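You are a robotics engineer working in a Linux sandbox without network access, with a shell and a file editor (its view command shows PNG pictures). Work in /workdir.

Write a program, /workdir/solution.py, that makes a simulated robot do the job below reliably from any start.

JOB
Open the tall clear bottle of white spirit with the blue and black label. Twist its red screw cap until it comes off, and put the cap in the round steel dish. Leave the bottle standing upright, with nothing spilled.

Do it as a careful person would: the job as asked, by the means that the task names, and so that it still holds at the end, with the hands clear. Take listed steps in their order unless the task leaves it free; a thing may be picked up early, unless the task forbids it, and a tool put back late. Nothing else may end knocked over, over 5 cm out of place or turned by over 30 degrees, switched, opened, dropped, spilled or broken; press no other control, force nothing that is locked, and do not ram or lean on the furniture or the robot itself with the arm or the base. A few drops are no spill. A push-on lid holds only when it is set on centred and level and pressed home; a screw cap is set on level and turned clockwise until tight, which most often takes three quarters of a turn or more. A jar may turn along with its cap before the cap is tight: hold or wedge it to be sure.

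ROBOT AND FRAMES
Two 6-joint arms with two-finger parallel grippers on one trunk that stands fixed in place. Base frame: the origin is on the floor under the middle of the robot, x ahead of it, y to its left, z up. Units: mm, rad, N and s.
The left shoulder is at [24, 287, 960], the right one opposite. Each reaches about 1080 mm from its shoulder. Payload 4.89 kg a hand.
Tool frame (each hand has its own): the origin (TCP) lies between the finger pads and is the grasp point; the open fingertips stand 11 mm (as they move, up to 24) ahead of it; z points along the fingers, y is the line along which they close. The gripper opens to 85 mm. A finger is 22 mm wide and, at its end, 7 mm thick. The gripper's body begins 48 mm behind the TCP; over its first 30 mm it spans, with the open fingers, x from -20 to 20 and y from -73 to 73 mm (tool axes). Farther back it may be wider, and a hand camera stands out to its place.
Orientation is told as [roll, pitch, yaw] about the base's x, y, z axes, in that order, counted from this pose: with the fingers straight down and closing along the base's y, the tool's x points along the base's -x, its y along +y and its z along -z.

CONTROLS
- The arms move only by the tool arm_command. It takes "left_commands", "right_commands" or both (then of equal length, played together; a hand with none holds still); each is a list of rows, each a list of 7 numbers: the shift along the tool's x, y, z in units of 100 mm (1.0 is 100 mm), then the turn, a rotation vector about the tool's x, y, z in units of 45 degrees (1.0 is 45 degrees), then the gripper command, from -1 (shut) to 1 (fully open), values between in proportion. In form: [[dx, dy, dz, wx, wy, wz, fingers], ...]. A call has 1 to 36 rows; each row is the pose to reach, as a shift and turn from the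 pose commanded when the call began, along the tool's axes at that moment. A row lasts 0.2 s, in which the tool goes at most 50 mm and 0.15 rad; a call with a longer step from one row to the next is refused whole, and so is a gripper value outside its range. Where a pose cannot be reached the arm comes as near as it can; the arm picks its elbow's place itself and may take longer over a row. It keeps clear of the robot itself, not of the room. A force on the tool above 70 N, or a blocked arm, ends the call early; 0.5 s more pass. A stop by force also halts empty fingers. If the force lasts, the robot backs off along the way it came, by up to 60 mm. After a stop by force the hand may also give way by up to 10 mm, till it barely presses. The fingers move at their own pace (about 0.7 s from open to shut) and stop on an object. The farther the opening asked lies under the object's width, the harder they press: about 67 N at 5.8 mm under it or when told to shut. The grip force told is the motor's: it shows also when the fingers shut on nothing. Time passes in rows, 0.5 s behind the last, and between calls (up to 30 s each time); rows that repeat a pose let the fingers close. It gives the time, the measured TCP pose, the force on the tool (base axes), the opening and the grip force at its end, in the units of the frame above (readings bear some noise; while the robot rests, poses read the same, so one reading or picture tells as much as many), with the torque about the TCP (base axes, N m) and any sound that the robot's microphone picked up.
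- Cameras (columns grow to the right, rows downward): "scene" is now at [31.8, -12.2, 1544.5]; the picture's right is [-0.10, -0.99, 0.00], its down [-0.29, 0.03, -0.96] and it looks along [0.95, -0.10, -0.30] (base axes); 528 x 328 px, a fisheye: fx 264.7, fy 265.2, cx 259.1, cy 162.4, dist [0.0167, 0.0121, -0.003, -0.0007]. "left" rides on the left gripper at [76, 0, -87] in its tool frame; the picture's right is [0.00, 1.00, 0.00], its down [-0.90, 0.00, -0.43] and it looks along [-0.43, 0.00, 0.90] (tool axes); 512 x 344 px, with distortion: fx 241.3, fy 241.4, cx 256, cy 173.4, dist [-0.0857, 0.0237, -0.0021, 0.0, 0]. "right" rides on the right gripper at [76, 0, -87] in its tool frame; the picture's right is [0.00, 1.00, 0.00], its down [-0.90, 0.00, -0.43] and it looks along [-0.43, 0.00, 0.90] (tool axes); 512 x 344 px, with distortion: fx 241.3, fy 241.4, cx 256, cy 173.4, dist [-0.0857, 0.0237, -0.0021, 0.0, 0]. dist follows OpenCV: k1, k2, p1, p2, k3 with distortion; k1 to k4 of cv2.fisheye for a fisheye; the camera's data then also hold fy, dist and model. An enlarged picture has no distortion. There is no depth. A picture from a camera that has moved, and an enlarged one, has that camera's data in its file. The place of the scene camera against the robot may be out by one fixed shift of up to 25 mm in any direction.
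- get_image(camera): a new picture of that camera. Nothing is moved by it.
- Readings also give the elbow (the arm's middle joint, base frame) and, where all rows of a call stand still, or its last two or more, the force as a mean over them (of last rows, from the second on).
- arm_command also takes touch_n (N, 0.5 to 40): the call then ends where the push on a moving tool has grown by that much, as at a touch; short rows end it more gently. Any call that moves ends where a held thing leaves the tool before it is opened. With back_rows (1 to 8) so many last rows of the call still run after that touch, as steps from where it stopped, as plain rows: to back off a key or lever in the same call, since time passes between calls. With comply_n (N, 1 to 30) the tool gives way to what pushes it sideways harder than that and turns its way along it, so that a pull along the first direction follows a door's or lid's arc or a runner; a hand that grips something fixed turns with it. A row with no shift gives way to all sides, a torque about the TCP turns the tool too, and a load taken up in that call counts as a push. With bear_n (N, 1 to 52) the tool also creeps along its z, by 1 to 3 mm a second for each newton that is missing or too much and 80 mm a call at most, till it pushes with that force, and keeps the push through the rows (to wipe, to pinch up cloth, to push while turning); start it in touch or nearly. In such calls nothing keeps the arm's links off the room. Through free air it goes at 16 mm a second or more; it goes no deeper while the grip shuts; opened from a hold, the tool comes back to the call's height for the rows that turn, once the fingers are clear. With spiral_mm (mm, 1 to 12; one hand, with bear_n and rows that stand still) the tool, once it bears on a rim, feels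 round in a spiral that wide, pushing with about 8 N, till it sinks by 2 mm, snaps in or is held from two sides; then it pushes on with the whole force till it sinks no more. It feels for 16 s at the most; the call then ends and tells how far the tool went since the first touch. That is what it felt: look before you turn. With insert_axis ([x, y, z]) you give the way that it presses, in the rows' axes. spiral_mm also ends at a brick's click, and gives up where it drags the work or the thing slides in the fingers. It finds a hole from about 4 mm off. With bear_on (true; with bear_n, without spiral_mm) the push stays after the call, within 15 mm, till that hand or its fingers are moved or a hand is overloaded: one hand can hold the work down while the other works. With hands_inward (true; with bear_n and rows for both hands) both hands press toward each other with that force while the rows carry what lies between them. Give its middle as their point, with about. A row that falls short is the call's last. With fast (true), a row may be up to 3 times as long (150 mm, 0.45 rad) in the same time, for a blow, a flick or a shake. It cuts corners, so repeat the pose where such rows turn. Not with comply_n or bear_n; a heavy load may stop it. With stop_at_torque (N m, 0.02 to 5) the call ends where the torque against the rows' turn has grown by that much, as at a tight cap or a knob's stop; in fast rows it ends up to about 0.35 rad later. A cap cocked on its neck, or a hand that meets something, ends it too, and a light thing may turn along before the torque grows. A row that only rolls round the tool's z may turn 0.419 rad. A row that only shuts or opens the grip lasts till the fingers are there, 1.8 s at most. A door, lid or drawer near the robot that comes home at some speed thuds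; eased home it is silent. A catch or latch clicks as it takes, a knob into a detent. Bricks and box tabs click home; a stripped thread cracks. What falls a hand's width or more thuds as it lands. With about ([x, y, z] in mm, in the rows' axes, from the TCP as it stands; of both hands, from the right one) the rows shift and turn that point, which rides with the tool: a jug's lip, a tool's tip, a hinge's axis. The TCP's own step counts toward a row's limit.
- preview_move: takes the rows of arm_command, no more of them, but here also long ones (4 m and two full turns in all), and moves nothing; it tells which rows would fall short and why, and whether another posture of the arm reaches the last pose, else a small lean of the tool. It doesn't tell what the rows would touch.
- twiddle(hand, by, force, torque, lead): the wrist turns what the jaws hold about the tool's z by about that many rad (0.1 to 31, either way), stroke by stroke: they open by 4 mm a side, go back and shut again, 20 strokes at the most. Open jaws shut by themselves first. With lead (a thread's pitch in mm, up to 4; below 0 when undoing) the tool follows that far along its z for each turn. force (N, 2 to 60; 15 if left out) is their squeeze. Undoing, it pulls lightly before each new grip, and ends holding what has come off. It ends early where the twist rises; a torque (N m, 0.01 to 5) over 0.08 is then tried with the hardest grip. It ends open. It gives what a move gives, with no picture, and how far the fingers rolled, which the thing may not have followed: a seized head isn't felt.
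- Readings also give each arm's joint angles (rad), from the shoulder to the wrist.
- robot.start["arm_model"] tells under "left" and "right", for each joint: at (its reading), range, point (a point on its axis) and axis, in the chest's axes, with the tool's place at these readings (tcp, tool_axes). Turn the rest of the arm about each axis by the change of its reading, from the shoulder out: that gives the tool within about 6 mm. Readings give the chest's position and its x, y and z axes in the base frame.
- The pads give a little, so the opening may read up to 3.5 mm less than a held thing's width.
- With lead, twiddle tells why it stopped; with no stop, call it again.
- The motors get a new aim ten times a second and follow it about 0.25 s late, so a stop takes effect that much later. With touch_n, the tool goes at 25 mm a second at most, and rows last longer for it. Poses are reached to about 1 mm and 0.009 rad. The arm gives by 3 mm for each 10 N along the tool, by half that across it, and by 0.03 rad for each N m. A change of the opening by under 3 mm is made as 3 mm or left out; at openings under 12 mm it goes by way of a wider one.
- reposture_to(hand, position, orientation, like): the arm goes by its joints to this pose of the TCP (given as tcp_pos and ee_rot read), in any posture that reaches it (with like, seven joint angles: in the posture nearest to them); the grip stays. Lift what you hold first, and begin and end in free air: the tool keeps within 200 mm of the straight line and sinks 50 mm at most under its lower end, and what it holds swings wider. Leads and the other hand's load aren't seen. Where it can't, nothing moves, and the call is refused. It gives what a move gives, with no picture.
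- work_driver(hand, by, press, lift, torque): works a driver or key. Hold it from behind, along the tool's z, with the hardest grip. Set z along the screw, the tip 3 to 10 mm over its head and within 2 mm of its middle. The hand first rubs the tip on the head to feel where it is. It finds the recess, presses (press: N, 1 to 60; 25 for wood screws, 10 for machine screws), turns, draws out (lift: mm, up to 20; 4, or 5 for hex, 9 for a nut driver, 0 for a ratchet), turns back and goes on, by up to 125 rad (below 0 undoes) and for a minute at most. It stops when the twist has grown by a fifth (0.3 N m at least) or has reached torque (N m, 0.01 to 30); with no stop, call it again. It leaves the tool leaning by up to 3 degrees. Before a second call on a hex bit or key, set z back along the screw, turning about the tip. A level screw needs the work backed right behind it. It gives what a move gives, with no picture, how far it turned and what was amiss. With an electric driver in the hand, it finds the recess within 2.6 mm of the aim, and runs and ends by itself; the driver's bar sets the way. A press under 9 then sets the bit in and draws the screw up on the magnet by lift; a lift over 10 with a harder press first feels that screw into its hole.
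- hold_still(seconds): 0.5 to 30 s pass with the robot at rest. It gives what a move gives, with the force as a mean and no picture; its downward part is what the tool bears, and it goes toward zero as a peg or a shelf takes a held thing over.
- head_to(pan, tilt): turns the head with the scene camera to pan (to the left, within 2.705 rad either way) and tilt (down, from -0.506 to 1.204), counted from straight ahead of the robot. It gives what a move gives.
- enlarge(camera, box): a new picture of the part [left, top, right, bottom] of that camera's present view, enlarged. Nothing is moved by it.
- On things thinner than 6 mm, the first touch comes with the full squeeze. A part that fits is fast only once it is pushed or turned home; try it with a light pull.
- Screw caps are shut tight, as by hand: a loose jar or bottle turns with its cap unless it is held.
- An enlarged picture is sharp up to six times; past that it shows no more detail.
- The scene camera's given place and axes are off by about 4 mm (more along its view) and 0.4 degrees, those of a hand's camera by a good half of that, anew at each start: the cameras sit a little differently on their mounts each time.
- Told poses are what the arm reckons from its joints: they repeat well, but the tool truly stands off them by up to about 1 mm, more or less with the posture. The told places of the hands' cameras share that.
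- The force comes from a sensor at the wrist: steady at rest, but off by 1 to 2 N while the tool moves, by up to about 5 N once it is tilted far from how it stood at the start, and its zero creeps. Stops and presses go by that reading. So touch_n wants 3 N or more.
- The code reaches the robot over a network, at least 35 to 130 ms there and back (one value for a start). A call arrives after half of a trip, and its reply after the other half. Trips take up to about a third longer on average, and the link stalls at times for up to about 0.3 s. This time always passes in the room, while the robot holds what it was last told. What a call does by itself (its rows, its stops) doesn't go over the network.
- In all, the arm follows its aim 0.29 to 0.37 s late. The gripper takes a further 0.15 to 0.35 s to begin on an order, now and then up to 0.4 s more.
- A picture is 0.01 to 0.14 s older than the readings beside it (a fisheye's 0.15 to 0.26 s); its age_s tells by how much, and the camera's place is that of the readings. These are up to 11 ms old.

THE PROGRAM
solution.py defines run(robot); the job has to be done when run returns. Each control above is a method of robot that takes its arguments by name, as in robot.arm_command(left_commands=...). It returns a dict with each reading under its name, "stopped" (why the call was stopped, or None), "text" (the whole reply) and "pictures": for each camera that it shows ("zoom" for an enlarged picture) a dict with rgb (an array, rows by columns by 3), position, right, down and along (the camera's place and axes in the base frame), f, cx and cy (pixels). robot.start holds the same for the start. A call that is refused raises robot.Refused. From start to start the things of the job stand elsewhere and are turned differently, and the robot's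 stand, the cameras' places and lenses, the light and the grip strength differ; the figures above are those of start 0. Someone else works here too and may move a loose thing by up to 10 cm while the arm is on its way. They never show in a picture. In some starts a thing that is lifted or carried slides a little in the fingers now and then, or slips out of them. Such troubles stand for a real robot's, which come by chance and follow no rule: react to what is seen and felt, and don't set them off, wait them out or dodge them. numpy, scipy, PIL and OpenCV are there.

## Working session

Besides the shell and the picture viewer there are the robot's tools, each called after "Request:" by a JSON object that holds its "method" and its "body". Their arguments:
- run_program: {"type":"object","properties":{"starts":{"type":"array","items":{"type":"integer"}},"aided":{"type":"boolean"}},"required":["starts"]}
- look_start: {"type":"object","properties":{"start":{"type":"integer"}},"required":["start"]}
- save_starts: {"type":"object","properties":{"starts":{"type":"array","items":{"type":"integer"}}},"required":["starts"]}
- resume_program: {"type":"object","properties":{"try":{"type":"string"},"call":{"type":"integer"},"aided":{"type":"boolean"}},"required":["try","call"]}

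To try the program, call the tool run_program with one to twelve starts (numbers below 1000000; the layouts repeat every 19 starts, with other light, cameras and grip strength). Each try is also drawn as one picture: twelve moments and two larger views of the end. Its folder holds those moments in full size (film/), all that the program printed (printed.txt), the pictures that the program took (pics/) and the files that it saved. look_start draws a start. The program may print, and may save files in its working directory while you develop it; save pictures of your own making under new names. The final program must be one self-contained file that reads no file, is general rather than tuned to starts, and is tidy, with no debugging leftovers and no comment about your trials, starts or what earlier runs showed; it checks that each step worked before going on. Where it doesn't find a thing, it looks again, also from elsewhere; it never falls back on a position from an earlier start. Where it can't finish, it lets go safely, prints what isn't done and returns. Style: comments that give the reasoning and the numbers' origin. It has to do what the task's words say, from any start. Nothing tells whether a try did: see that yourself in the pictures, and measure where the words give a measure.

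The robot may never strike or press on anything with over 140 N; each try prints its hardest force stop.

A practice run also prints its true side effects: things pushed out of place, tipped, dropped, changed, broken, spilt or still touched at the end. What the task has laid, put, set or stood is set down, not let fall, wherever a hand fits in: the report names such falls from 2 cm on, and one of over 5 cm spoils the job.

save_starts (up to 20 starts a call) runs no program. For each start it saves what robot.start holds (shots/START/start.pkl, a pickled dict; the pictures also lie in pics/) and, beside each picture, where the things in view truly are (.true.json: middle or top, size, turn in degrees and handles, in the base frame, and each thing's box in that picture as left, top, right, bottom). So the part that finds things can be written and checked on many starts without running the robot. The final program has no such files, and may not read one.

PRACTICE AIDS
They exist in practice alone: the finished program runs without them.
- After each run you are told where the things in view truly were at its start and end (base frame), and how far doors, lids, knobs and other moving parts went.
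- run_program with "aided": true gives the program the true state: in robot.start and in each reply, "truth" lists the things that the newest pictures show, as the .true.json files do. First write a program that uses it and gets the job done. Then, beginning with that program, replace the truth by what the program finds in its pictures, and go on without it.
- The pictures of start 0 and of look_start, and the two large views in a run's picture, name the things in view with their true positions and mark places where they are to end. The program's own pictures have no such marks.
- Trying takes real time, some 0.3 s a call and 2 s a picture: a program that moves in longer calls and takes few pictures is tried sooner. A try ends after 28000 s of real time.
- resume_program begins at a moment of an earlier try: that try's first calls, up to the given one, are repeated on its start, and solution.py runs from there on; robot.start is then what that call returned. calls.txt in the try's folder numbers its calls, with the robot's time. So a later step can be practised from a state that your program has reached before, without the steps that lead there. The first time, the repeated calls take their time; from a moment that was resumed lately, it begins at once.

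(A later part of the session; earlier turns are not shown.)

```bash
cd /workdir; sed -n 330,760p core.py
```

```text
    score = cv2.GaussianBlur(np.mean(votes, 0), (0, 0), 0.8)
    i, j = np.unravel_index(score.argmax(), score.shape)
    return np.array([xs[i + border], ys[j + border], near[2]]), score[i, j]


def map_bench(pic, top, rim):
    """For each cell, how far it lies behind the bench's front edge, and how far from
    clutter. The picture is one of the scene camera, round the bottle."""
    bench, step = top[2] - BOTTLE_HEIGHT, 2.5
    xs, ys = np.arange(MAP_X[0], MAP_X[-1] + 1, step), np.arange(MAP_Y[0], MAP_Y[-1] + 1, step)
    view = from_above(pic, xs, ys, bench)
    warm, light = warmth(view), np.log(view.sum(-1) + 30)
    in_view = ndimage.binary_erosion(view.sum(-1) > 0, iterations=5)

    # Going away from the robot, the grey floor gives way to the bench's warm front face,
    # and within 60 mm that to its brighter top. Strips 50 mm wide outvote legs and things.
    def rise(profile):
        return np.convolve(profile, [1, 1, 0, -1, -1], "same")

    edge = []
    for y in np.arange(-250, 251, 50) + top[1]:
        strip = np.abs(ys - y) < 25
        warmer, lighter = (rise(np.median(image[:, strip], 1)) for image in (warm, light))
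        face = np.argmax(warmer * (in_view[:, strip].all(1) & (xs < top[0])))
        edge.append((y, xs[face + 5 + np.argmax(lighter[face + 5:face + 24])]))
    y, x = np.array(edge).T
    i, j = np.triu_indices(len(y), 1)
    slope = np.median((x[j] - x[i]) / (y[j] - y[i]))
    front = np.median(x - slope * y) + slope * ys
    behind_edge = (xs[:, None] - front) / np.hypot(1, slope)

    # The bench top is smooth, so sharp changes of light (over 12 % a step) outline things.
    # Bottle and dish are left out, as they move; what isn't in view counts as taken.
    known = silhouette(pic, top + circles((55, 10), (55, -BOTTLE_HEIGHT)))
    known |= silhouette(pic, rim + circles((DISH_RADIUS + 20, 0), (DISH_RADIUS + 20, -DISH_HEIGHT)))
    known = from_above({**pic, "rgb": known}, xs, ys, bench) > 0.5
    sharp = np.hypot(*np.gradient(cv2.GaussianBlur(light, (0, 0), 1.0))) > 0.12
    clutter = (sharp & ~known & (behind_edge > 15)) | ~in_view
    every = int(CELL / step)
    return (behind_edge[::every, ::every],
            ndimage.distance_transform_edt(~clutter, sampling=step)[::every, ::every])


def loose_caps(pic, ground):
    """The place of each red patch that could be the cap, resting at the height ground. From
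    any side it looks 22 to 41 mm across, and somewhat longer with its reflection."""
    found = []
    for outline in red_outlines(pic):
        middle, sides, _ = cv2.minAreaRect(outline.astype(np.float32))
        place = on_plane(pic, np.array(middle), ground + 14)
        sides = np.array(sides) * ((place - pic["position"]) @ pic["along"]) / pic["f"]
        if 17 < sides.min() < 48 and 28 < sides.max() < 65:
            found.append(at_height(place, ground))
    return found


def cheapest_ways(cost, start):
    """Cost of the way from start to each cell, and a function that gives a way's cells.
    Knight's moves besides the eight plain ones make the ways nearly straight."""
    index = np.arange(cost.size).reshape(cost.shape)
    inner, flat = index[2:-2, 2:-2].ravel(), cost.ravel()
    moves = ((0, 1), (1, 0), (1, 1), (1, -1), (1, 2), (1, -2), (2, 1), (2, -1))
    source = np.tile(inner, len(moves))
    target = np.concatenate([inner + i * cost.shape[1] + j for i, j in moves])
    length = np.repeat([CELL * np.hypot(*move) for move in moves], len(inner))
    graph = sparse.coo_matrix((length * (flat[source] + flat[target]) / 2, (source, target)),
                              shape=(cost.size, cost.size))
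    total, before = dijkstra(graph, directed=False, indices=apart(CELLS, start).argmin(),
                             return_predecessors=True)

    def way_to(goal):
        way = [apart(CELLS, goal).argmin()]
        while before[way[-1]] >= 0:
            way.append(before[way[-1]])
        return CELLS.reshape(-1, 2)[way[::-1]]

    return total.reshape(cost.shape), way_to


def lack(room, wanted):
    """A cost that grows as room falls short of what is wanted: 1 at 10 mm short, 4 at 20."""
    return (np.maximum(wanted - room, 0) / 10) ** 2


# ---------------------------------------------------------------- the robot

class Body:
    """Moves and pictures, in the base frame."""

    def __init__(self, robot):
        self.robot, self.now = robot, robot.start
        self.arm = {hand: Arm(robot.start, hand) for hand in HANDS}
        self.opening = dict.fromkeys(HANDS, FULLY_OPEN)
        self.start_pose = {hand: self.pose(hand) for hand in HANDS}
        self.views = dict(robot.start["pictures"])
        self.camera_shift = {camera: np.zeros(3) for camera in self.views}

    def pose(self, hand):
        turn = Rotation.from_euler("xyz", self.now[hand + "_ee_rot"]).as_matrix()
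        return np.array(self.now[hand + "_tcp_pos"]), turn @ np.diag([-1.0, 1.0, -1.0])

    def command(self, hand, shift, turn, rows, **options):
        """Shift and turn along the tool's axes in even rows. False if it was stopped."""
        whole = np.r_[np.asarray(shift) / 100, np.asarray(turn) / (np.pi / 4)]
        jaws = 2 * self.opening[hand] / FULLY_OPEN - 1
        commands = [(whole * (row + 1) / rows).tolist() + [jaws] for row in range(rows)]
        self.now = self.robot.arm_command(**{hand + "_commands": commands}, **options)
        return self.now["stopped"] is None

    def move(self, hand, pos, rot=None, step=40.0, **options):
        """Go straight to a pose, step mm a row (and 0.13 rad, of the 0.15 allowed)."""
        here, axes = self.pose(hand)
        shift = axes.T @ (pos - here)
        turn = Rotation.from_matrix(axes.T @ (axes if rot is None else rot)).as_rotvec()
        rows = np.ceil(max(np.linalg.norm(shift) / step, np.linalg.norm(turn) / 0.13, 1))
        return self.command(hand, shift, turn, int(min(rows, 36)), **options)

    def go(self, hand, pos, rot=None, step=40.0):
        """A move through free air, which has to arrive."""
        for _ in range(2):
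            if not self.move(hand, pos, rot, step):
                break
            if np.linalg.norm(self.pose(hand)[0] - pos) < 5:
                return
        raise GiveUp(f"the {hand} hand didn't get to {np.round(pos)} ({self.now['stopped']})")

    def roll(self, hand):
        """Roll about the fingers, from the middle of the last joint's range."""
        return self.arm[hand].roll_sign * self.now[hand + "_joint angles"][6]

    def roll_to(self, hand, roll, step=0.4):
        turn = roll - self.roll(hand)
        if abs(turn) > 0.05:
            self.command(hand, np.zeros(3), UP * turn, int(np.ceil(abs(turn) / step)))

    def grip(self, hand, opening):
        self.opening[hand] = opening
        self.command(hand, np.zeros(3), np.zeros(3), 3)

    def grips(self, hand, least, most):
        return (least < self.now[hand + "_gripper_width"] < most
                and self.now[hand + "_finger_force"] > 5)

    def park(self, hand):
        """Up and aside, over the floor, where the arm hides nothing of the bench."""
        arm = self.arm[hand]
        place = arm.shoulder + [390, 0.1 * arm.shoulder[1], 260]
        self.roll_to(hand, np.clip(self.roll(hand), -1, 1))
        self.go(hand, place, tool_axes(0.0))

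    def turn_head(self, pan, tilt):
        self.now = self.robot.head_to(pan=pan, tilt=tilt)
        self.views["scene"] = self.robot.get_image(camera="scene")["pictures"]["scene"]

    def view(self, camera):
        """The camera's data for where it is now; a hand's camera rides with its tool."""
        view = self.views[camera]
        if camera == "scene":
            return view
        (then, then_axes), (pos, axes) = self.start_pose[camera], self.pose(camera)
        turn = axes @ then_axes.T
        return {**view, "position": pos + turn @ (view["position"] - then),
                **{axis: turn @ view[axis] for axis in ("right", "down", "along")}}

    def look(self, camera, centre, radius):
        """An enlarged picture of all within radius of centre."""
        view = self.view(camera)
        size = np.array(view["rgb"].shape[1::-1])
        half = min(view["f"] * radius / np.linalg.norm(centre - view["position"]), size[1] / 2)
        middle = np.clip(project(view, centre), half, size - half)
        box = [int(round(side)) for side in (*(middle - half), *(middle + half))]
        pic = self.robot.enlarge(camera=camera, box=box)["pictures"]["zoom"]
        return shifted(pic, self.camera_shift[camera])


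# ---------------------------------------------------------------- the job

class Job(Body):

    def __init__(self, robot):
        super().__init__(robot)
        self.top = self.rim = self.home = None  # bottle's top, dish's rim, where the bottle belongs
        self.behind_edge = self.from_clutter = None
        self.shape = SHUT_SHAPE
        self.calibrated, self.height_known = set(), False
        self.at_bottle = None  # the hand that is at the bottle's side
        self.empty_force = 0.0
        self.other_reds = []  # what lay on the bench and looked like the cap from the outset
        self.loose_cap = None  # where the cap lies, if it got away
        self.to_do = [NOT_OPEN, NOT_IN_DISH]

    @property
    def bench(self):
        return self.top[2] - BOTTLE_HEIGHT

    # ---- finding things

    def search(self, find, name):
        """Call find with the scene camera, turned one way after the other, and failing that
        with the camera of each hand."""
        for pan, tilt in HEAD_POSES:
            self.turn_head(pan, tilt)
            if find("scene"):
                return
        self.turn_head(*HEAD_POSES[0])
        if not any(self.overlook(hand, find) for hand in HANDS):
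            raise GiveUp(f"the {name} isn't found")

    def overlook(self, hand, find):
        """Call find with the hand's camera, from above and in front of the bench."""
        shoulder = self.arm[hand].shoulder
        self.go(hand, shoulder + [470, -0.3 * shoulder[1], 270], tool_axes(0.0, np.pi / 4))
        found = find(hand)
        self.park(hand)
        return found

    def find_bottle(self, camera):
        """A red cap with the blue label under it, first in three wide views, then closely."""
        view = self.view(camera)
        for side in (0, 0.55, -0.55):
            ahead = view["position"] + 1000 * (view["along"] + side * view["right"])
            for rough, _ in top_candidates(self.look(camera, ahead, 380), SHUT_SHAPE):
                close = self.look(camera, rough - 50 * UP, 150)
                for top, _ in top_candidates(close, SHUT_SHAPE):
                    if has_blue_label(close, top):
                        self.top = top
                        return True
        return False

    def find_dish(self, camera):
        """Search the bench to both sides of the bottle, in overlapping squares."""
        found = []
        for y in np.arange(-600, 601, 300):
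            near = np.array([self.top[0] - 50, y, self.bench + DISH_HEIGHT])
            found.append(find_rim(self.look(camera, near, 270), near, 250))
        best_two = sorted(found, key=lambda rim_and_score: -rim_and_score[1])[:2]
        return any(self.see_dish(camera, rim) for rim, _ in best_two)

    def see_dish(self, camera, near=None):
        """Look for the dish within the 100 mm that someone may have moved it by. A rim in
        full view scores 0.7 to 1. One that is half hidden scores no better than the robot's
        round grey wrist does, so that only counts where the dish is known to be."""
        near = at_height(self.rim if near is None else near, self.bench + DISH_HEIGHT)
        rim, score = find_rim(self.look(camera, near, 210), near, 130)
        if score > 0.65 and not self.behind_arm(rim, camera):
            self.rim = rim
            return True
        return score > 0.45 and self.rim is not None and apart(rim, self.rim) < MOVED

    def behind_arm(self, place, camera):
        eye = self.view(camera)["position"]
        line = as_balls([(eye + share * (place - eye), 0) for share in np.linspace(0, 1, 50)])
        return any(clearance(line, self.arm[hand].balls(*self.pose(hand))) < 0
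                   for hand in HANDS if hand != camera)

    def sight_bottle(self, camera, rise=0.0):
        """(picture, outline, top) of the bottle's red part nearest to its last place, or None.
        The scene camera covers all that the bottle may have been moved by; there, a red
        thing far from that place also has to show the label."""
        top, radius = self.top + rise * UP, 160 if camera == "scene" else 80
        pic = self.look(camera, top - 15 * UP, radius)
        candidates = top_candidates(pic, self.shape, top[2] if self.height_known else None)
        for found, outline in sorted(candidates, key=lambda c: np.linalg.norm(c[0] - top)):
            off = np.linalg.norm(found - top)
            if off < 40 or (off < radius and (camera != "scene" or has_blue_label(pic, found))):
                return pic, outline, found
        return None

    def see_bottle(self, hand=None):
        """Update the bottle's place; False if it isn't seen standing near there. The scene
        camera looks down on the cap and the holder's up at it, so together they tell its
        range best. From below, the bare ring is hidden by the neck's flange."""
        cameras = ["scene"] + ([hand] if hand and self.shape is SHUT_SHAPE else [])
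        sightings = [seen for seen in map(self.sight_bottle, cameras) if seen]
        if not sightings:
            return False
        if self.height_known:
            guess = at_height(sightings[0][2], self.top[2])
            agreeing = [seen[:2] for seen in sightings if apart(seen[2], guess) < 2 * MOVED]
            self.top = fit_top(agreeing, self.shape, guess, (50, 50, FIXED))[0]
        else:
            self.top = sightings[-1][2]
        return True

    def refind_bottle(self):
        """See the bottle stand; if need be, with the arm out of the way. Where its top can't
        be made out, the label has to show that it stands where it was left."""
        if not self.see_bottle(self.at_bottle):
            self.leave_bottle()
            if not (self.see_bottle() or has_blue_label(self.look("scene", self.top, 200), self.top)):
                raise GiveUp("the bottle isn't seen standing upright")

    def calibrate(self, hand, sightings):
        """Fit the bottle's top to a hand's sightings from several poses. The camera's mounting
        error, of up to as much as the fingers clear the bottle by, turns along with the
        hand and so can be told from the top's true place."""
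        if sum(seen is None for seen in sightings) > 1:
            return False
        sightings = [seen for seen in sightings if seen]
        guess, spread = sightings[-1][2], 50
        if self.height_known:
            guess, spread = at_height(guess, self.top[2]), (50, 50, FIXED)
        top, shift, left_over = fit_top([seen[:2] for seen in sightings], self.shape, guess, spread, 2.0)
        if left_over > GOOD_FIT:  # the views disagree: the bottle was moved meanwhile
            return False
        self.top = top
        self.camera_shift[hand] = self.camera_shift[hand] + shift
        self.calibrated.add(hand)
        return True

    def calibrate_from_side(self, hand):
        """Two opposite rolls cancel the camera's error across the fingers, and two ways of
        facing the cap, 63 degrees apart, the one along them."""
        sightings = []
        for swing, rolls in ((-0.55, (1.5, -1.5)), (0.55, (-1.5, 1.5)), (0.0, (0.0,))):
            self.stand_off(hand, swing, rolls[0])
            for roll in rolls:
                if roll != rolls[0]:
                    self.roll_to(hand, roll)
                sightings.append(self.sight_bottle(hand))
        return self.calibrate(hand, sightings)

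    def calibrate_from_above(self, hand):
        """Three rolls a third of a turn apart, ending wound clockwise, ready to unscrew."""
        sightings = []
        for roll in (WOUND_UP - 4.2, WOUND_UP - 2.1, WOUND_UP):
            self.roll_to(hand, roll)
            sightings.append(self.sight_bottle(hand))
        return self.calibrate(hand, sightings)

    def measure_bottle(self, hand):
        """Measure the top with the hand's camera. Gives the scene camera's sighting of it,
        which is only of use if the bottle stood still meanwhile; None if it has none."""
        for _ in range(4):
            before = self.sight_bottle("scene")
            if self.calibrate_from_side(hand):
                self.leave_bottle()
                after = self.sight_bottle("scene")
                # One picture tells the range poorly, so compare at the top's height.
                places = [on_plane(pic, project(pic, top), self.top[2])
                          for pic, _, top in filter(None, (before, after))]
                if not places or (len(places) == 2 and apart(*places) < MOVED):
                    self.height_known = True
                    return after
            self.refind_bottle()
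        raise GiveUp("the bottle's place can't be measured")

    def survey(self):
        """Find bottle and dish. The scene camera's place may be 25 mm out: it is corrected
        by what the nearer hand measures, and only then is the bench mapped."""
        for hand in HANDS:
            self.park(hand)
        self.search(self.find_bottle, "bottle")
        self.search(self.find_dish, "dish")
        hand = min(HANDS, key=lambda h: apart(self.top, self.arm[h].shoulder))
        seen = self.measure_bottle(hand)
        if seen:
            self.camera_shift["scene"] = fit_top([seen[:2]], self.shape, self.top, FIXED, 10.0)[1]
        elif self.overlook(hand, self.find_dish):
            rim = self.rim
            if self.see_dish("scene"):
                across = camera_axes(self.look("scene", rim, 200)) * [1, 1, 0]
                self.camera_shift["scene"] = (rim - self.rim) @ across
        if not (self.see_dish("scene") or self.find_dish("scene") or self.overlook(hand, self.find_dish)):
            raise GiveUp("the dish isn't seen any more")
        pic = self.look("scene", at_height(self.top, self.bench) - [80, 0, 0], 420)
        self.behind_edge, self.from_clutter = map_bench(pic, self.top, self.rim)
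        self.other_reds = self.scan_for_caps()

    def caps_in_view(self, camera, centre, radius):
        """Places of all on the bench that looks like the cap, bar the bottle's own top."""
        pic = self.look(camera, at_height(centre, self.bench), radius)
        top = on_plane(pic, project(pic, self.top - 20 * UP), self.bench)
        return [cap for cap in loose_caps(pic, self.ground(centre)) if apart(cap, top) > 50]

    def scan_for_caps(self):
        return [cap for y in np.arange(-600, 601, 300)
                for cap in self.caps_in_view("scene", (self.rim[0] + 30, y), 250)]

    def ground(self, place):
        return self.bench + DISH_FLOOR * (apart(place, self.rim) < DISH_RADIUS - 15)

    # ---- planning

    def hold_pose(self, hand, top, back=0.0, rise=0.0):
        """The holder's pose at the bottle, facing away from its shoulder. The palm meets the
        bottle when the TCP is 4 mm past its axis, and the pads lose it at 10 mm short of
        that axis: aim between."""
        yaw = self.arm[hand].bearing(top)
        place = at_height(top, self.bench + HOLD_HEIGHT + rise) - (2 + back) * level(yaw)
        return place, tool_axes(yaw, HOLD_PITCH)

    def hold_slack(self, hand, top):
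        return self.arm[hand].slack(*self.hold_pose(hand, top))

    def can_hold(self, hand, top):
        return self.hold_slack(hand, top) > MIN_SLACK

    def gap_to_things(self, places):
        """What a bottle at these places leaves to the dish, and to a loose cap."""
        gap = apart(places, self.rim) - DISH_RADIUS
        if self.loose_cap is not None:
            gap = np.minimum(gap, apart(places, self.loose_cap) - CAP_WIDTH / 2)
        return gap - BOTTLE_RADIUS

    def crowding(self):
        """Cost of each cell for the bottle, and whether it can stand there at all."""
        to_things = self.gap_to_things(CELLS)
        to_edge, to_clutter = self.behind_edge - BOTTLE_RADIUS, self.from_clutter - BOTTLE_RADIUS
        free = (to_things > 12) & (to_edge > 8)
        return lack(to_things, 45) + lack(to_edge, 30) + lack(to_clutter, 25) + 200 * ~free, free

    def ways(self, hand):
        return cheapest_ways(1 + self.crowding()[0] + 200 * ~self.can_hold(hand, CELLS), self.top)

    def bench_poses(self, hand, place):
        """Poses (lean, roll, TCP, axes) that set the cap down at place, or pick it up there.
        The fingers lean outward no more than the reach demands; leaning fingers keep the
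        camera behind them, so that they close across the lean."""
        arm = self.arm[hand]
        pos = at_height(place, self.ground(place) + CAP_GRIP)
        for lean in np.radians((0, 10, 20, 30, 40)):
            yaw = arm.bearing(pos) if lean else arm.heading(pos)
            rot = tool_axes(yaw, np.pi / 2 - lean)
            if min(arm.slack(pos, rot), arm.slack(pos - 80 * rot[:, 2], rot)) > MIN_SLACK:
                return [(lean, roll, pos, tool_axes(yaw, np.pi / 2 - lean, roll))
                        for roll in ((0.0,) if lean else np.linspace(-2.6, 2.6, 9))]
        return []

    def high_over(self, hand, pos, rot):
        """A place above pos, as far as the reach goes, at a height that clears the bottle."""
```

```bash
cd /workdir; sed -n 760,1300p core.py
```

```text
        """A place above pos, as far as the reach goes, at a height that clears the bottle."""
        return self.arm[hand].within_reach(at_height(pos, self.top[2] + OVER_TOP), rot)

    def room_for(self, hand, pose, obstacles):
        """Clearance of the arm on its way down to one of the bench poses."""
        _, _, pos, rot = pose
        close = pos - 80 * rot[:, 2]
        way = np.vstack([np.linspace(self.high_over(hand, pos, rot), close, 4), (close + pos) / 2, pos])
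        return np.min([clearance(balls, obstacles) for balls in self.arm[hand].balls(way, rot)], axis=0)

    def work_spot(self, holder):
        """(cost, spot) of the best spot to open the bottle at with this holder. The cost
        is the length of the carry, plus what is given up in room and in reach."""
        twister = OTHER[holder]
        poses = self.bench_poses(twister, self.rim)
        if not poses:
            return np.inf, None
        crowding, free = self.crowding()
        way = self.ways(holder)[0]
        spots = at_height(np.vstack([self.top[:2], CELLS[free]]), self.top[2])
        cost = np.r_[0, 300 + way[free] + 30 * crowding[free]]  # leaving it in place is best
        slack = np.minimum(self.arm[twister].slack(spots + OVER_TOP * UP, tool_axes(0.0)),
                           self.hold_slack(holder, spots))
        spots, cost, slack = (values[slack > MIN_SLACK] for values in (spots, cost, slack))
        if not len(spots):
            return np.inf, None
        by_bottle, by_holder = (
            np.max([self.room_for(twister, pose, balls) for pose in poses[::2]], axis=0)
            for balls in (bottle_balls(spots), self.arm[holder].balls(*self.hold_pose(holder, spots))))
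        # A holder that is in the twister's way only has to let go for a while.
        cost += 60 * lack(slack, 20) + 40 * lack(by_bottle, 40) + np.minimum(20 * lack(by_holder, 40), 150)
        cost += 1000 * poses[0][0]
        return cost.min(), spots[cost.argmin()]

    def plan(self):
        """The hand to take the bottle next, and the spot for the bottle. If the only hand
        that reaches it is needed as the twister, it first brings it nearer to the other."""
        hands = [hand for hand in HANDS if self.can_hold(hand, self.top)]
        plans = [(*self.work_spot(hand), hand) for hand in hands]
        cost, spot, hand = min(plans, key=lambda plan: plan[0], default=(np.inf, None, None))
        if np.isfinite(cost):
            return hand, spot
        if len(hands) != 1 or not self.bench_poses(hands[0], self.rim):
            raise GiveUp("the bottle or the dish is out of reach")
        return hands[0], self.handover_spot(hands[0], OTHER[hands[0]])

    def handover_spot(self, giver, taker):
        crowding, free = self.crowding()
        shared = free & (apart(CELLS, self.top) > MOVED)
        for hand in (giver, taker):
            shared &= self.hold_slack(hand, CELLS) > 25
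        if not shared.any():
            raise GiveUp("there is no spot that both hands reach")
        cost = self.ways(giver)[0] + 30 * crowding
        return at_height(CELLS[shared][cost[shared].argmin()], self.top[2])

    def free_spot(self, place, hands):
        """The place itself if the bottle can be stood there, or else the nearest such."""
        def reached(spots):
            return np.any([self.can_hold(hand, spots) for hand in hands], axis=0)

        if reached(place) and self.gap_to_things(place) > 8:
            return place
        crowding, free = self.crowding()
        cost = apart(CELLS, place) + 0.2 * apart(CELLS, self.top) + crowding
        usable = free & reached(CELLS)
        return at_height(CELLS[usable][cost[usable].argmin()], self.top[2])

    def spot_aside(self, hand, place, movers):
        """A spot for the bottle that leaves hand room to come down at place. The bottle's
        own is best, as that saves a carry; else one that is on the way there."""
        crowding, free = self.crowding()
        free &= np.any([self.can_hold(mover, CELLS) for mover in movers], axis=0)
        spots = at_height(np.vstack([self.free_spot(self.home, movers)[:2], CELLS[free]]), self.top[2])
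        room = np.max([self.room_for(hand, pose, bottle_balls(spots))
                       for pose in self.bench_poses(hand, place)], axis=0)
        cost = apart(spots, self.top) + apart(spots, self.home) + np.r_[0, 300 + 30 * crowding[free]]
        return spots[np.argmin(cost + 100 * lack(room, 40))]

    # ---- handling the bottle

    def stand_off(self, hand, swing=0.0, roll=0.0):
        """Face the cap from 220 mm: out of touch even if the bottle comes 100 mm nearer."""
        if self.at_bottle != hand:
            self.leave_bottle()
        self.at_bottle = hand
        yaw = self.arm[hand].bearing(self.top) + swing
        rot = tool_axes(yaw, HOLD_PITCH, roll)
        self.go(hand, self.arm[hand].within_reach(self.top - 220 * level(yaw) + 10 * UP, rot), rot)

    def back_off(self, hand, distance):
        """Draw the hand straight back, level, so that its fingers pass the bottle."""
        pos, rot = self.pose(hand)
        ahead = np.cross(rot[:, 1], UP)
        self.move(hand, pos - distance * ahead + 0.3 * distance * UP, rot, step=20)

    def leave_bottle(self):
        """Take the hand away from the bottle; if it grips, it lets go first."""
        if self.at_bottle and self.opening[self.at_bottle] < FULLY_OPEN:
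            self.release_bottle(self.at_bottle)
        if self.at_bottle:
            self.park(self.at_bottle)
            self.at_bottle = None

    def take_bottle(self, hand):
        """Grip the bottle. False, with the hand backed off and the bottle found anew, if it
        turns out to stand elsewhere."""
        planned, there = self.top, True
        if hand not in self.calibrated and self.shape is SHUT_SHAPE:
            there = self.calibrate_from_side(hand)
        elif self.at_bottle != hand:
            self.stand_off(hand)

        # The bottle tips at a touch too light to feel, and falls once pushed by 55 mm. So the
        # hand comes in shorter steps than that and looks after each, riding high enough to
        # see the cap until the last stretch.
        self.see_bottle()
        for back, rise in ((160, 40), (115, 40), (70, 40), (35, 10), (0, 0)):
            if there and apart(self.top, planned) < MOVED:
                pace = {"step": 25} if back > 35 else {"step": 5, "touch_n": 6}
                there = self.move(hand, *self.hold_pose(hand, self.top, back, rise), **pace)
                self.see_bottle(hand if back > 35 else None)
        if there and apart(self.top, planned) < MOVED:
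            self.empty_force = self.now[hand + "_force"][2]
            self.grip(hand, HOLD_OPENING)
            if self.holds_bottle(hand):
                if self.home is None:
                    self.home = self.top
                return True
            self.grip(hand, FULLY_OPEN)
        self.back_off(hand, max(160 - apart(self.pose(hand)[0], planned), 20))
        self.refind_bottle()
        return False

    def holds_bottle(self, hand):
        return self.grips(hand, HOLD_OPENING - 1, 2 * BOTTLE_RADIUS)

    def bears_bottle(self, hand):
        """The bottle weighs 5.5 N; with under half of that on the hand, the bench has it."""
        return self.holds_bottle(hand) and self.empty_force - self.now[hand + "_force"][2] > 2.7

    def leans_in_hand(self):
        """Whether the carried bottle's top is off its place by more than 6 degrees give."""
        seen = self.sight_bottle("scene", CARRY_HEIGHT)
        return seen is not None and apart(seen[2], self.top) > 12

    def carry_bottle(self, hand, goal):
        """Carry the gripped bottle toward goal, set it down and let go. A change of the load
        stops the hand. If the bottle has slid or leans in the fingers, the carry ends
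        there, and the caller takes it anew."""
        self.move(hand, self.pose(hand)[0] + CARRY_HEIGHT * UP, step=4)
        stops = 0
        while stops < 3 and apart(self.top, goal) > 3 and self.bears_bottle(hand) and not self.leans_in_hand():
            rim, before = self.rim, self.top
            if self.see_dish("scene") and apart(self.rim, rim) > MOVED:
                break
            way = self.ways(hand)[1](goal)
            further = way[(apart(way, self.top) > 55) & (apart(way, goal) > 20)]
            stage = further[0] if len(further) else goal
            went = self.move(hand, *self.hold_pose(hand, stage, rise=CARRY_HEIGHT), step=5, touch_n=4)
            pos, rot = self.pose(hand)
            self.top = at_height(pos + 2 * rot[:, 2], self.top[2])
            stops += not went or apart(self.top, before) < 3
        self.release_bottle(hand)

    def release_bottle(self, hand):
        """Lower the bottle till the bench takes its weight, open, back off and see it stand."""
        for _ in range(3):
            self.move(hand, at_height(self.pose(hand)[0], self.bench + HOLD_HEIGHT - 4), step=2, touch_n=4)
            if not self.bears_bottle(hand):
                break
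        self.grip(hand, FULLY_OPEN)
        self.back_off(hand, 140)
        self.refind_bottle()

    def hold_for_opening(self):
        """Get the bottle to a spot that the twister reaches, and hold it. Gives the holder.
        After a carry it is gripped afresh, so that it stands square on the bench."""
        for _ in range(14):
            self.see_dish("scene")
            hand, spot = self.plan()
            in_place = apart(self.top, spot) < 1
            if self.take_bottle(hand):
                if in_place:
                    return hand
                self.carry_bottle(hand, spot)
        raise GiveUp("got no hold of the bottle")

    def move_bottle(self, place, hands=HANDS):
        """Stand the bottle at place, using these hands only, and take the hand away."""
        for _ in range(20):
            self.see_dish("scene")
            goal, hand = self.free_spot(place, hands), self.at_bottle
            gripping = hand is not None and self.holds_bottle(hand)
            if apart(self.top, goal) < MOVED:
                self.leave_bottle()
                if apart(self.top, goal) < 2 * MOVED:
                    return
                continue
            able = [h for h in hands if self.can_hold(h, self.top)]
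            if not able:
                break
            hand = max(able, key=lambda h: (self.can_hold(h, goal), h == hand, self.hold_slack(h, goal)))
            if not self.can_hold(hand, goal):
                goal = self.handover_spot(hand, OTHER[hand])
            if (gripping and hand == self.at_bottle) or self.take_bottle(hand):
                self.carry_bottle(hand, goal)
        raise GiveUp("the bottle can't be moved where it should go")

    # ---- handling the cap

    def holds_cap(self, hand):
        return self.grips(hand, CAP_HEIGHT - 4, CAP_WIDTH + 8)

    def take_cap(self, hand):
        """Measure the cap from above, come down round it and shut the fingers."""
        heading = self.arm[hand].heading(self.top)
        self.go(hand, self.top + OVER_TOP * UP, tool_axes(heading))
        for _ in range(3):
            if self.calibrate_from_above(hand):
                rot = tool_axes(heading, roll=WOUND_UP)
                self.go(hand, self.top + 25 * UP, rot, step=10)
                if self.move(hand, self.top + (CAP_GRIP - CAP_HEIGHT) * UP, rot, step=5, touch_n=6):
                    self.grip(hand, 0.0)
                    if self.grips(hand, CAP_WIDTH - 4, CAP_WIDTH + 3):
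                        return
                    self.grip(hand, FULLY_OPEN)
                self.go(hand, self.top + OVER_TOP * UP, rot, step=10)
        raise GiveUp("got no hold of the cap")

    def break_seal(self, hand):
        """The seal gives within 0.5 rad. If the torque (0.05 N m on a loose cap) is still there
        after that, the bottle turns in the holder, which then needs its firmest safe grip."""
        holder = OTHER[hand]
        for opening in (HOLD_OPENING, HOLD_OPENING - 3):
            if opening != self.opening[holder]:
                self.grip(holder, opening)
            self.roll_to(hand, self.roll(hand) - 0.8, step=0.08)
            if abs(self.now[hand + "_moment"][2]) < 0.3:
                break
        else:
            raise GiveUp("the cap doesn't come loose")
        if opening != HOLD_OPENING:
            self.grip(holder, HOLD_OPENING)

    def lift_cap(self, hand):
        """Rise clear of the neck. False if the thread still holds the cap; that is then run
        in a little, since it jams when turned back from the thread's very start."""
        pos, rot = self.pose(hand)
        rose = self.move(hand, at_height(pos, self.top[2] + OVER_TOP), rot, step=4, touch_n=8)
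        if rose or not self.holds_cap(hand):
            return True
        self.move(hand, pos, rot, step=4, touch_n=8)
        self.now = self.robot.twiddle(hand=hand, by=0.8, force=30.0, torque=0.3, lead=THREAD_PITCH)
        return False

    def unscrew(self, hand):
        """Twist the cap till it lifts off. The thread is about one turn long."""
        for _ in range(3):
            self.now = self.robot.twiddle(hand=hand, by=-9.0, force=30.0, torque=1.5, lead=-THREAD_PITCH)
            if not self.holds_cap(hand):
                self.grip(hand, 0.0)
            if self.lift_cap(hand):
                return
        raise GiveUp("the cap doesn't come off")

    def open_bottle(self, hand):
        """Get the cap off. If it slips out and stays on the neck, it is taken again, and
        twisted only if it doesn't simply lift off."""
        self.take_cap(hand)
        self.break_seal(hand)
        self.unscrew(hand)
        for _ in range(4):
            if self.holds_cap(hand) or not self.cap_on_neck(hand):
                self.shape = OPEN_SHAPE
                return
            self.take_cap(hand)
            if not self.lift_cap(hand):
                self.unscrew(hand)
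        raise GiveUp("the cap stays on the neck")

    def cap_on_neck(self, hand):
        self.grip(hand, FULLY_OPEN)
        self.go(hand, self.top + OVER_TOP * UP)
        caps = loose_caps(self.look(hand, self.top, 60), self.top[2] - CAP_HEIGHT + 5)
        return any(apart(cap, self.top) < MOVED for cap in caps)

    def obstacles(self):
        balls = [bottle_balls(self.top)]
        if self.at_bottle:
            balls.append(self.arm[self.at_bottle].balls(*self.pose(self.at_bottle)))
        return np.concatenate(balls)

    def best_pose(self, hand, place, play=0.0):
        """The roomiest bench pose at place, or within play of it, and its room (None, and no
        room, if it is out of reach). Close to the dish's wall, the fingers close along it."""
        outward = at_height(place - self.rim, 0.0)
        to_wall = abs(np.linalg.norm(outward) - DISH_RADIUS)
        best = np.inf, None, -np.inf
        for aside in (np.zeros(3), *(play * CIRCLE[::8] if play else ())):
            for pose in self.bench_poses(hand, place + aside):
                lean, roll, _, rot = pose
                room = self.room_for(hand, pose, self.obstacles())
                cost = (lack(room, 30) + 0.3 * aside.any() + 3 * lean + 0.02 * abs(roll - self.roll(hand))
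                        + 0.05 * abs(rot[:, 1] @ outward) * (to_wall < 60))
                best = min(best, (cost, pose, room), key=lambda option: option[0])
        return best[1:]

    def pose_with_room(self, hand, place, play=0.0):
        """A bench pose at place that nothing is in the way of. To make room, first the holder
        leaves, and then the bottle is stood aside."""
        pose, room = self.best_pose(hand, place, play)
        if pose and room < 10:
            self.leave_bottle()
            pose, room = self.best_pose(hand, place, play)
        if pose and room < 10 and self.bench_poses(hand, place):
            movers = HANDS
            if self.holds_cap(hand):
                movers = [OTHER[hand]]
                pos, rot = self.pose(hand)
                self.move(hand, self.arm[hand].within_reach(at_height(pos, self.top[2] + 160), rot))
            self.move_bottle(self.spot_aside(hand, place, movers), movers)
            pose, room = self.best_pose(hand, place, play)
        return pose if room > 0 else None

    def rise(self, hand):
        """Up from the bench, to a height that clears the bottle."""
        pos, rot = self.pose(hand)
        if pos[2] < self.top[2] + OVER_TOP - 10:
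            self.move(hand, self.high_over(hand, pos, rot), rot)

    def travel(self, hand, pose):
        """Go over a bench pose, at a height that clears the bottle."""
        _, roll, pos, rot = pose
        self.rise(hand)
        self.roll_to(hand, roll)
        self.move(hand, self.high_over(hand, pos, rot), rot)

    def withdraw(self, hand):
        self.rise(hand)
        self.park(hand)
        self.grip(hand, FULLY_OPEN)

    def put_cap(self, hand):
        """Set the held cap down in the dish, and see it there. False if it is lost."""
        for _ in range(6):
            self.see_dish("scene")
            planned = self.rim
            pose = self.pose_with_room(hand, planned, play=20)  # the flat floor is that much wider
            if pose is not None:
                self.travel(hand, pose)
            if not self.see_dish(hand):
                self.leave_bottle()
                if not (self.see_dish(hand) or self.see_dish("scene") or self.find_dish("scene")):
                    raise GiveUp("the dish isn't seen any more")
            if not self.holds_cap(hand):
                return False
            if apart(self.rim, planned) > MOVED:
                continue
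            if pose is None:
                raise GiveUp("the hand can't get to the dish")

            # A last look from 80 mm, where the cap is still well over the rim.
            pos, rot, planned = pose[2] + self.rim - planned, pose[3], self.rim
            self.move(hand, pos - 80 * rot[:, 2], rot)
            still_there = self.see_dish(hand) and apart(self.rim, planned) < MOVED
            if not self.holds_cap(hand):
                return False
            if still_there:
                return self.set_cap_down(hand, pos, rot) and self.cap_in_dish(hand)
            self.rise(hand)
        raise GiveUp("the dish doesn't stay in one place")

    def set_cap_down(self, hand, pos, rot):
        """Feel for the ground from above the rim's height on, and only then open. False if
        the cap got away before it touched."""
        self.move(hand, pos - 40 * rot[:, 2], rot, step=15)
        touched = not self.move(hand, pos + 20 * rot[:, 2], rot, step=3, touch_n=4)
        set_down = touched and self.holds_cap(hand)
        self.grip(hand, LOOSE_ROUND_CAP)
        self.move(hand, pos - 80 * rot[:, 2], rot, step=20)
        return set_down

    def find_cap(self, camera, near):
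        """The place of the loose cap close to near, or None."""
        found = [cap for cap in self.caps_in_view(camera, near, 110) if apart(cap, near) < 100]
        return min(found, key=lambda cap: apart(cap, near), default=None)

    def cap_in_dish(self, camera):
        cap = self.find_cap(camera, self.rim) if self.see_dish(camera) else None
        return cap is not None and apart(cap, self.rim) < DISH_RADIUS - 15

    def search_cap(self):
        """The place of a cap that got away, or None. If the scene camera doesn't show it, the
        hands look from above, into the dish and behind the bottle."""
        def nearest_new(caps):
            new = [cap for cap in caps if all(apart(cap, red) > 30 for red in self.other_reds)]
            return min(new, key=lambda cap: apart(cap, self.top), default=None)

        self.leave_bottle()
        self.see_dish("scene")
        found = nearest_new(self.scan_for_caps())
        for place in (self.rim, self.top):
            for hand in sorted(HANDS, key=lambda h: apart(place, self.arm[h].shoulder)):
                if found is None:
                    yaw = self.arm[hand].bearing(place)
                    rot = tool_axes(yaw)
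                    self.go(hand, self.high_over(hand, place - 60 * level(yaw), rot), rot)
                    found = nearest_new(self.caps_in_view(hand, place + 60 * level(yaw), 400))
                    self.park(hand)
        return found

    def pick_up_cap(self):
        """Pick up the loose cap, with a hand that reaches the dish too. Gives it, or None."""
        hands = [hand for hand in HANDS if self.bench_poses(hand, self.loose_cap) and self.bench_poses(hand, self.rim)]
        if not hands:
            return None
        hand = min(hands, key=lambda h: apart(self.loose_cap, self.arm[h].shoulder))
        for _ in range(4):
            pose = self.pose_with_room(hand, self.loose_cap)
            if pose is None:
                break
            pos, rot, planned = *pose[2:], self.loose_cap
            self.grip(hand, LOOSE_ROUND_CAP)
            self.travel(hand, pose)
            self.move(hand, pos - 80 * rot[:, 2], rot)
            self.loose_cap = self.find_cap(hand, planned)
            if self.loose_cap is None:
                break
            if apart(self.loose_cap, planned) < MOVED:
                pos = at_height(self.loose_cap, pos[2])
                self.move(hand, pos - 45 * rot[:, 2], rot, step=15)
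                if not self.move(hand, pos, rot, step=3, touch_n=4):
                    self.move(hand, self.pose(hand)[0] - 4 * rot[:, 2], rot)  # shutting fingers grow longer
                self.grip(hand, 0.0)
                self.move(hand, pos - 80 * rot[:, 2], rot, step=15)
                if self.holds_cap(hand):
                    self.loose_cap = None
                    return hand
            self.rise(hand)
        self.withdraw(hand)
        return None

    def deliver_cap(self, hand):
        """Get the cap into the dish, picking it up again if it slips out. True once it is in."""
        for _ in range(5):
            if hand:
                placed = self.holds_cap(hand) and self.put_cap(hand)
                self.withdraw(hand)
                if placed:
                    return True
            self.loose_cap = self.search_cap()
            if self.loose_cap is None:
                return False
            hand = self.pick_up_cap()
        return self.loose_cap is not None and apart(self.loose_cap, self.rim) < DISH_RADIUS - 15

    # ---- the whole job

    def do(self):
        self.survey()
        twister = OTHER[self.hold_for_opening()]
        self.open_bottle(twister)
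        self.to_do.remove(NOT_OPEN)
        if self.deliver_cap(twister):
            self.to_do.remove(NOT_IN_DISH)
            self.loose_cap = None
        self.move_bottle(self.home)

    def let_go(self):
        """Set down what is held, put the bottle back and take the hands away, as far as that goes."""
        for hand in HANDS:
            with suppress(GiveUp, self.robot.Refused):
                if hand == self.at_bottle or self.top is None:
                    continue
                if self.shape is OPEN_SHAPE and self.holds_cap(hand):
                    self.lay_cap_aside(hand)
                self.grip(hand, FULLY_OPEN)
                self.withdraw(hand)
        with suppress(GiveUp, self.robot.Refused):
            self.leave_bottle()
            if self.home is not None:
                self.refind_bottle()
                self.move_bottle(self.home)
        with suppress(GiveUp, self.robot.Refused):
            self.leave_bottle()

    def lay_cap_aside(self, hand):
        spots = CELLS[(self.crowding()[0] == 0) & (apart(CELLS, self.top) > 150)]
        for spot in sorted(spots, key=lambda spot: apart(spot, self.arm[hand].shoulder))[:50:5]:
            pose, room = self.best_pose(hand, at_height(spot, self.bench))
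            if room > 10:
                self.travel(hand, pose)
                self.set_cap_down(hand, *pose[2:])
                return


def run(robot):
    job = Job(robot)
    try:
        job.do()
    except (GiveUp, robot.Refused) as reason:
        job.let_go()
        job.to_do.append(str(reason))
    if job.home is not None and apart(job.top, job.home) > 50:
        job.to_do.append("the bottle isn't back in its place")
    if job.to_do:
        print(f"Not done: {'; '.join(job.to_do)}.")
    else:
        print("Done: the cap is in the dish, and the open bottle stands in its place.")
```

```bash
cd /workdir; cat dev.py hook_blind.py; cat lg.sh; python3 sm.py 024 | cut -c1-300 | head -80
```

```text
# ================= development wrapper (not part of the final program)
import functools as _ft, pickle as _pk, time as _tm
np.set_printoptions(precision=1, suppress=True, linewidth=220)
_log = open('log.txt', 'w'); _T = {}; _J = []; _pics = []
def _w(*a): print(*a, file=_log, flush=True)
class _Spy:
    def __init__(s, r): s.r = r; s.start = r.start; s.Refused = r.Refused; s.n = 0
    def __getattr__(s, name):
        def f(**kw):
            s.n += 1
            out = getattr(s.r, name)(**kw)
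            t = out.get('truth')
            for x in (t['things'] if isinstance(t, dict) else t or []):
                o = _T.get(x['name'])
                if o and x['name'] in ('white spirit bottle', 'steel parts dish') and np.linalg.norm(np.subtract(o['centre'], x['centre'])) > 20 and ('dish' in x['name'] or HOLD_OPENING not in _J[0].opening.values()):
                    _w('#%d JUMP(%s) -> %s' % (s.n, x['name'], str(np.subtract(x['centre'], o['centre'])).replace(' ', '_')))
                _T[x['name']] = x
            if name == 'enlarge':
                _pics.append((s.n, kw['camera'], out['pictures']['zoom'], {k: v for k, v in _T.items() if k in ('lid', 'white spirit bottle', 'steel parts dish')}, {k: v.copy() for k, v in _J[0].camera_shift.items()}))
            if name in ('arm_command', 'twiddle'):
                h = kw.get('hand') or ('left' if 'left_commands' in kw else 'right')
                ex = [l for l in out['text'].split('\n') if 'joints allow' not in l and not l.startswith(('left_', 'right_', 'time_s', 'chest', 'head'))]
                _w('    #%d %.1f %s %s' % (s.n, out['time_s'], name[:3], h[0]), out[h + '_tcp_pos'], 'F', out[h + '_force'], 'Mz', out[h + '_moment'][2], 'w', out[h + '_gripper_width'], out[h + '_finger_force'], 'q', out[h + '_joint angles'][3], out[h + '_joint angles'][6], [e.replace('the force on the tool changed by as much as was asked; the commanded pose', 'TOUCH')[:90] for e in ex] or '')
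            return out
        return f
def _short(v):
    if isinstance(v, dict): return 'pic'
    if isinstance(v, (tuple, list)): return '(' + ','.join(_short(x) for x in v) + ')'
    if isinstance(v, np.ndarray): return str(v) if v.size < 4 else 'arr'
    return '%.2f' % v if isinstance(v, float) else str(v)
def _wrap(name):
    g = getattr(Job, name)
    @_ft.wraps(g)
    def f(self, *a, **k):
        r = g(self, *a, **k); e = ''
        b, d = _T.get('white spirit bottle'), _T.get('steel parts dish')
        if 'dish' in name and self.rim is not None: e = 'score %.2f rim %s' % (_rs[0], self.rim) + (' err %s' % (self.rim[:2] - d['centre'][:2]) if d else '')
        elif self.top is not None: e = 'top %s' % self.top + (' err %s tilt %s yaw %s' % (self.top - b['centre'] - [0, 0, 125], b['tilt'], b['yaw']) if b else '')
        if name == 'calibrate': a = a[:1]
        if name in ("calibrate", "survey"): e += ' shift %s' % {c[0]: str(v) for c, v in self.camera_shift.items()}
        if name == 'take_bottle' and b and r: e += ' tcp-axis(tool) %s' % (self.pose(a[0])[1].T @ (self.pose(a[0])[0] - at_height(b['centre'], self.pose(a[0])[0][2])))
        if 'cap' in name and 'lid' in _T: e += ' lid %s %s' % (_T['lid']['centre'], _T['lid'].get('tilt'))
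        _w('#%d %s%s -> %s' % (self.robot.n, name, _short(a), _short(r)), e)
        return r
    setattr(Job, name, f)
for _n in ('find_bottle find_dish see_dish see_bottle refind_bottle calibrate survey work_spot plan take_bottle carry_bottle release_bottle '
           'move_bottle spot_aside set_cap_down open_bottle take_cap unscrew lift_cap cap_on_neck best_pose search_cap leans_in_hand put_cap find_cap cap_in_dish pick_up_cap grasp_loose_cap let_go').split():
    if hasattr(Job, _n): _wrap(_n)
_fr = find_rim
_rs = [0]
def find_rim(*a):
    r = _fr(*a); _rs[0] = r[1]; return r
_init = Job.__init__
def _i(self, robot): _J.append(self); _init(self, robot)
Job.__init__ = _i
_run = run
def run(robot):
    try: _run(_Spy(robot))
    finally:
        j = _J[0]; _pk.dump(dict(pics=_pics, edge=j.behind_edge, clutter=j.from_clutter), open('dev.pkl', 'wb'))

# ---- test hook: the scene camera can't make out the top near the bottle's own place
_tc = top_candidates
_h = []
def top_candidates(pic, shape, height=None):
    C = _tc(pic, shape, height)
    if pic['position'][2] > 1450:
        if not _h:
            y = _J[0].robot.start['truth']; y = y['things'] if isinstance(y, dict) else y
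            _h.append(np.array([t for t in y if t['name'] == 'white spirit bottle'][0]['centre']))
        if apart(_T.get('white spirit bottle', {'centre': _h[0]})['centre'], _h[0]) < 60: return []
    return C
#!/bin/bash
# lg.sh RUN FROM TO : log lines between call numbers
awk -v a=${2:-0} -v b=${3:-9999} '{n=$1; sub("#","",n); if (n+0>=a && n+0<=b) print}' runs/$1/log.txt | sed -e 's/  */ /g' -e 's/\[ /[/g' -e 's/ \]/]/g' | cut -c1-${4:-170}
024_start0 calr[0.4 -0.4 0.9] call[0.5 -1. 0.9] blind#89 blind#100 blind#102 takel(-8) calr[1. -0.4 -0.1] OPEN PUT=T lid [826.0, -232.0, 825.0] 0 blind#136 blind#138 | dish err 15
024_start2 call[0.1 -0.2 0.9] blind#74 blind#85 blind#87 takel(-6) carry takel(-4) calr[-0.5 0.4 -0.1] OPEN PUT=T lid [867.0, -220.0, 825.0] 0 carry takel(-5) blind#182 blind#184 carry | dish err 8
024_start4 calr[0.3 -0.2 0.3] call[0.8 0.5 0.3] blind#85 blind#96 blind#98 takel(-7) carry blind#110 blind#121 blind#123 takel(-7) carry takel(2) calr[0.5 0.2 0.3] OPEN PUT=T lid [746.0, 36.0, 825.0] 0 taker(-1) blind#208 blind#210 carry blind#214 blind#216 blind#218 blind#220 blind#222 blind#224 ta
024_start12 calr[0.6 0.2 -0.2] call[0.4 0.3 -0.2] blind#85 blind#96 blind#98 takel(1) carry blind#110 blind#121 blind#123 takel(1) carry takel!#152 takel!#170 takel!#188 takel!#206 takel!#224 takel!#242 takel!#260 takel!#278 takel!#296 takel!#314 takel!#332 takel!#350 taker!#374 taker!#392 taker!#41
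024_start17 call[-0.4 0.1 0.3] blind#79 blind#90 blind#92 takel(-3) carry takel!#131 takel!#147 takel!#163 takel!#179 takel!#195 takel!#211 takel!#227 takel!#243 takel!#259 takel!#275 takel!#291 takel!#307 takel!#323 takel!#345 takel!#361 takel!#377 takel!#393 takel!#409 takel!#425 takel!#441 takel!
```

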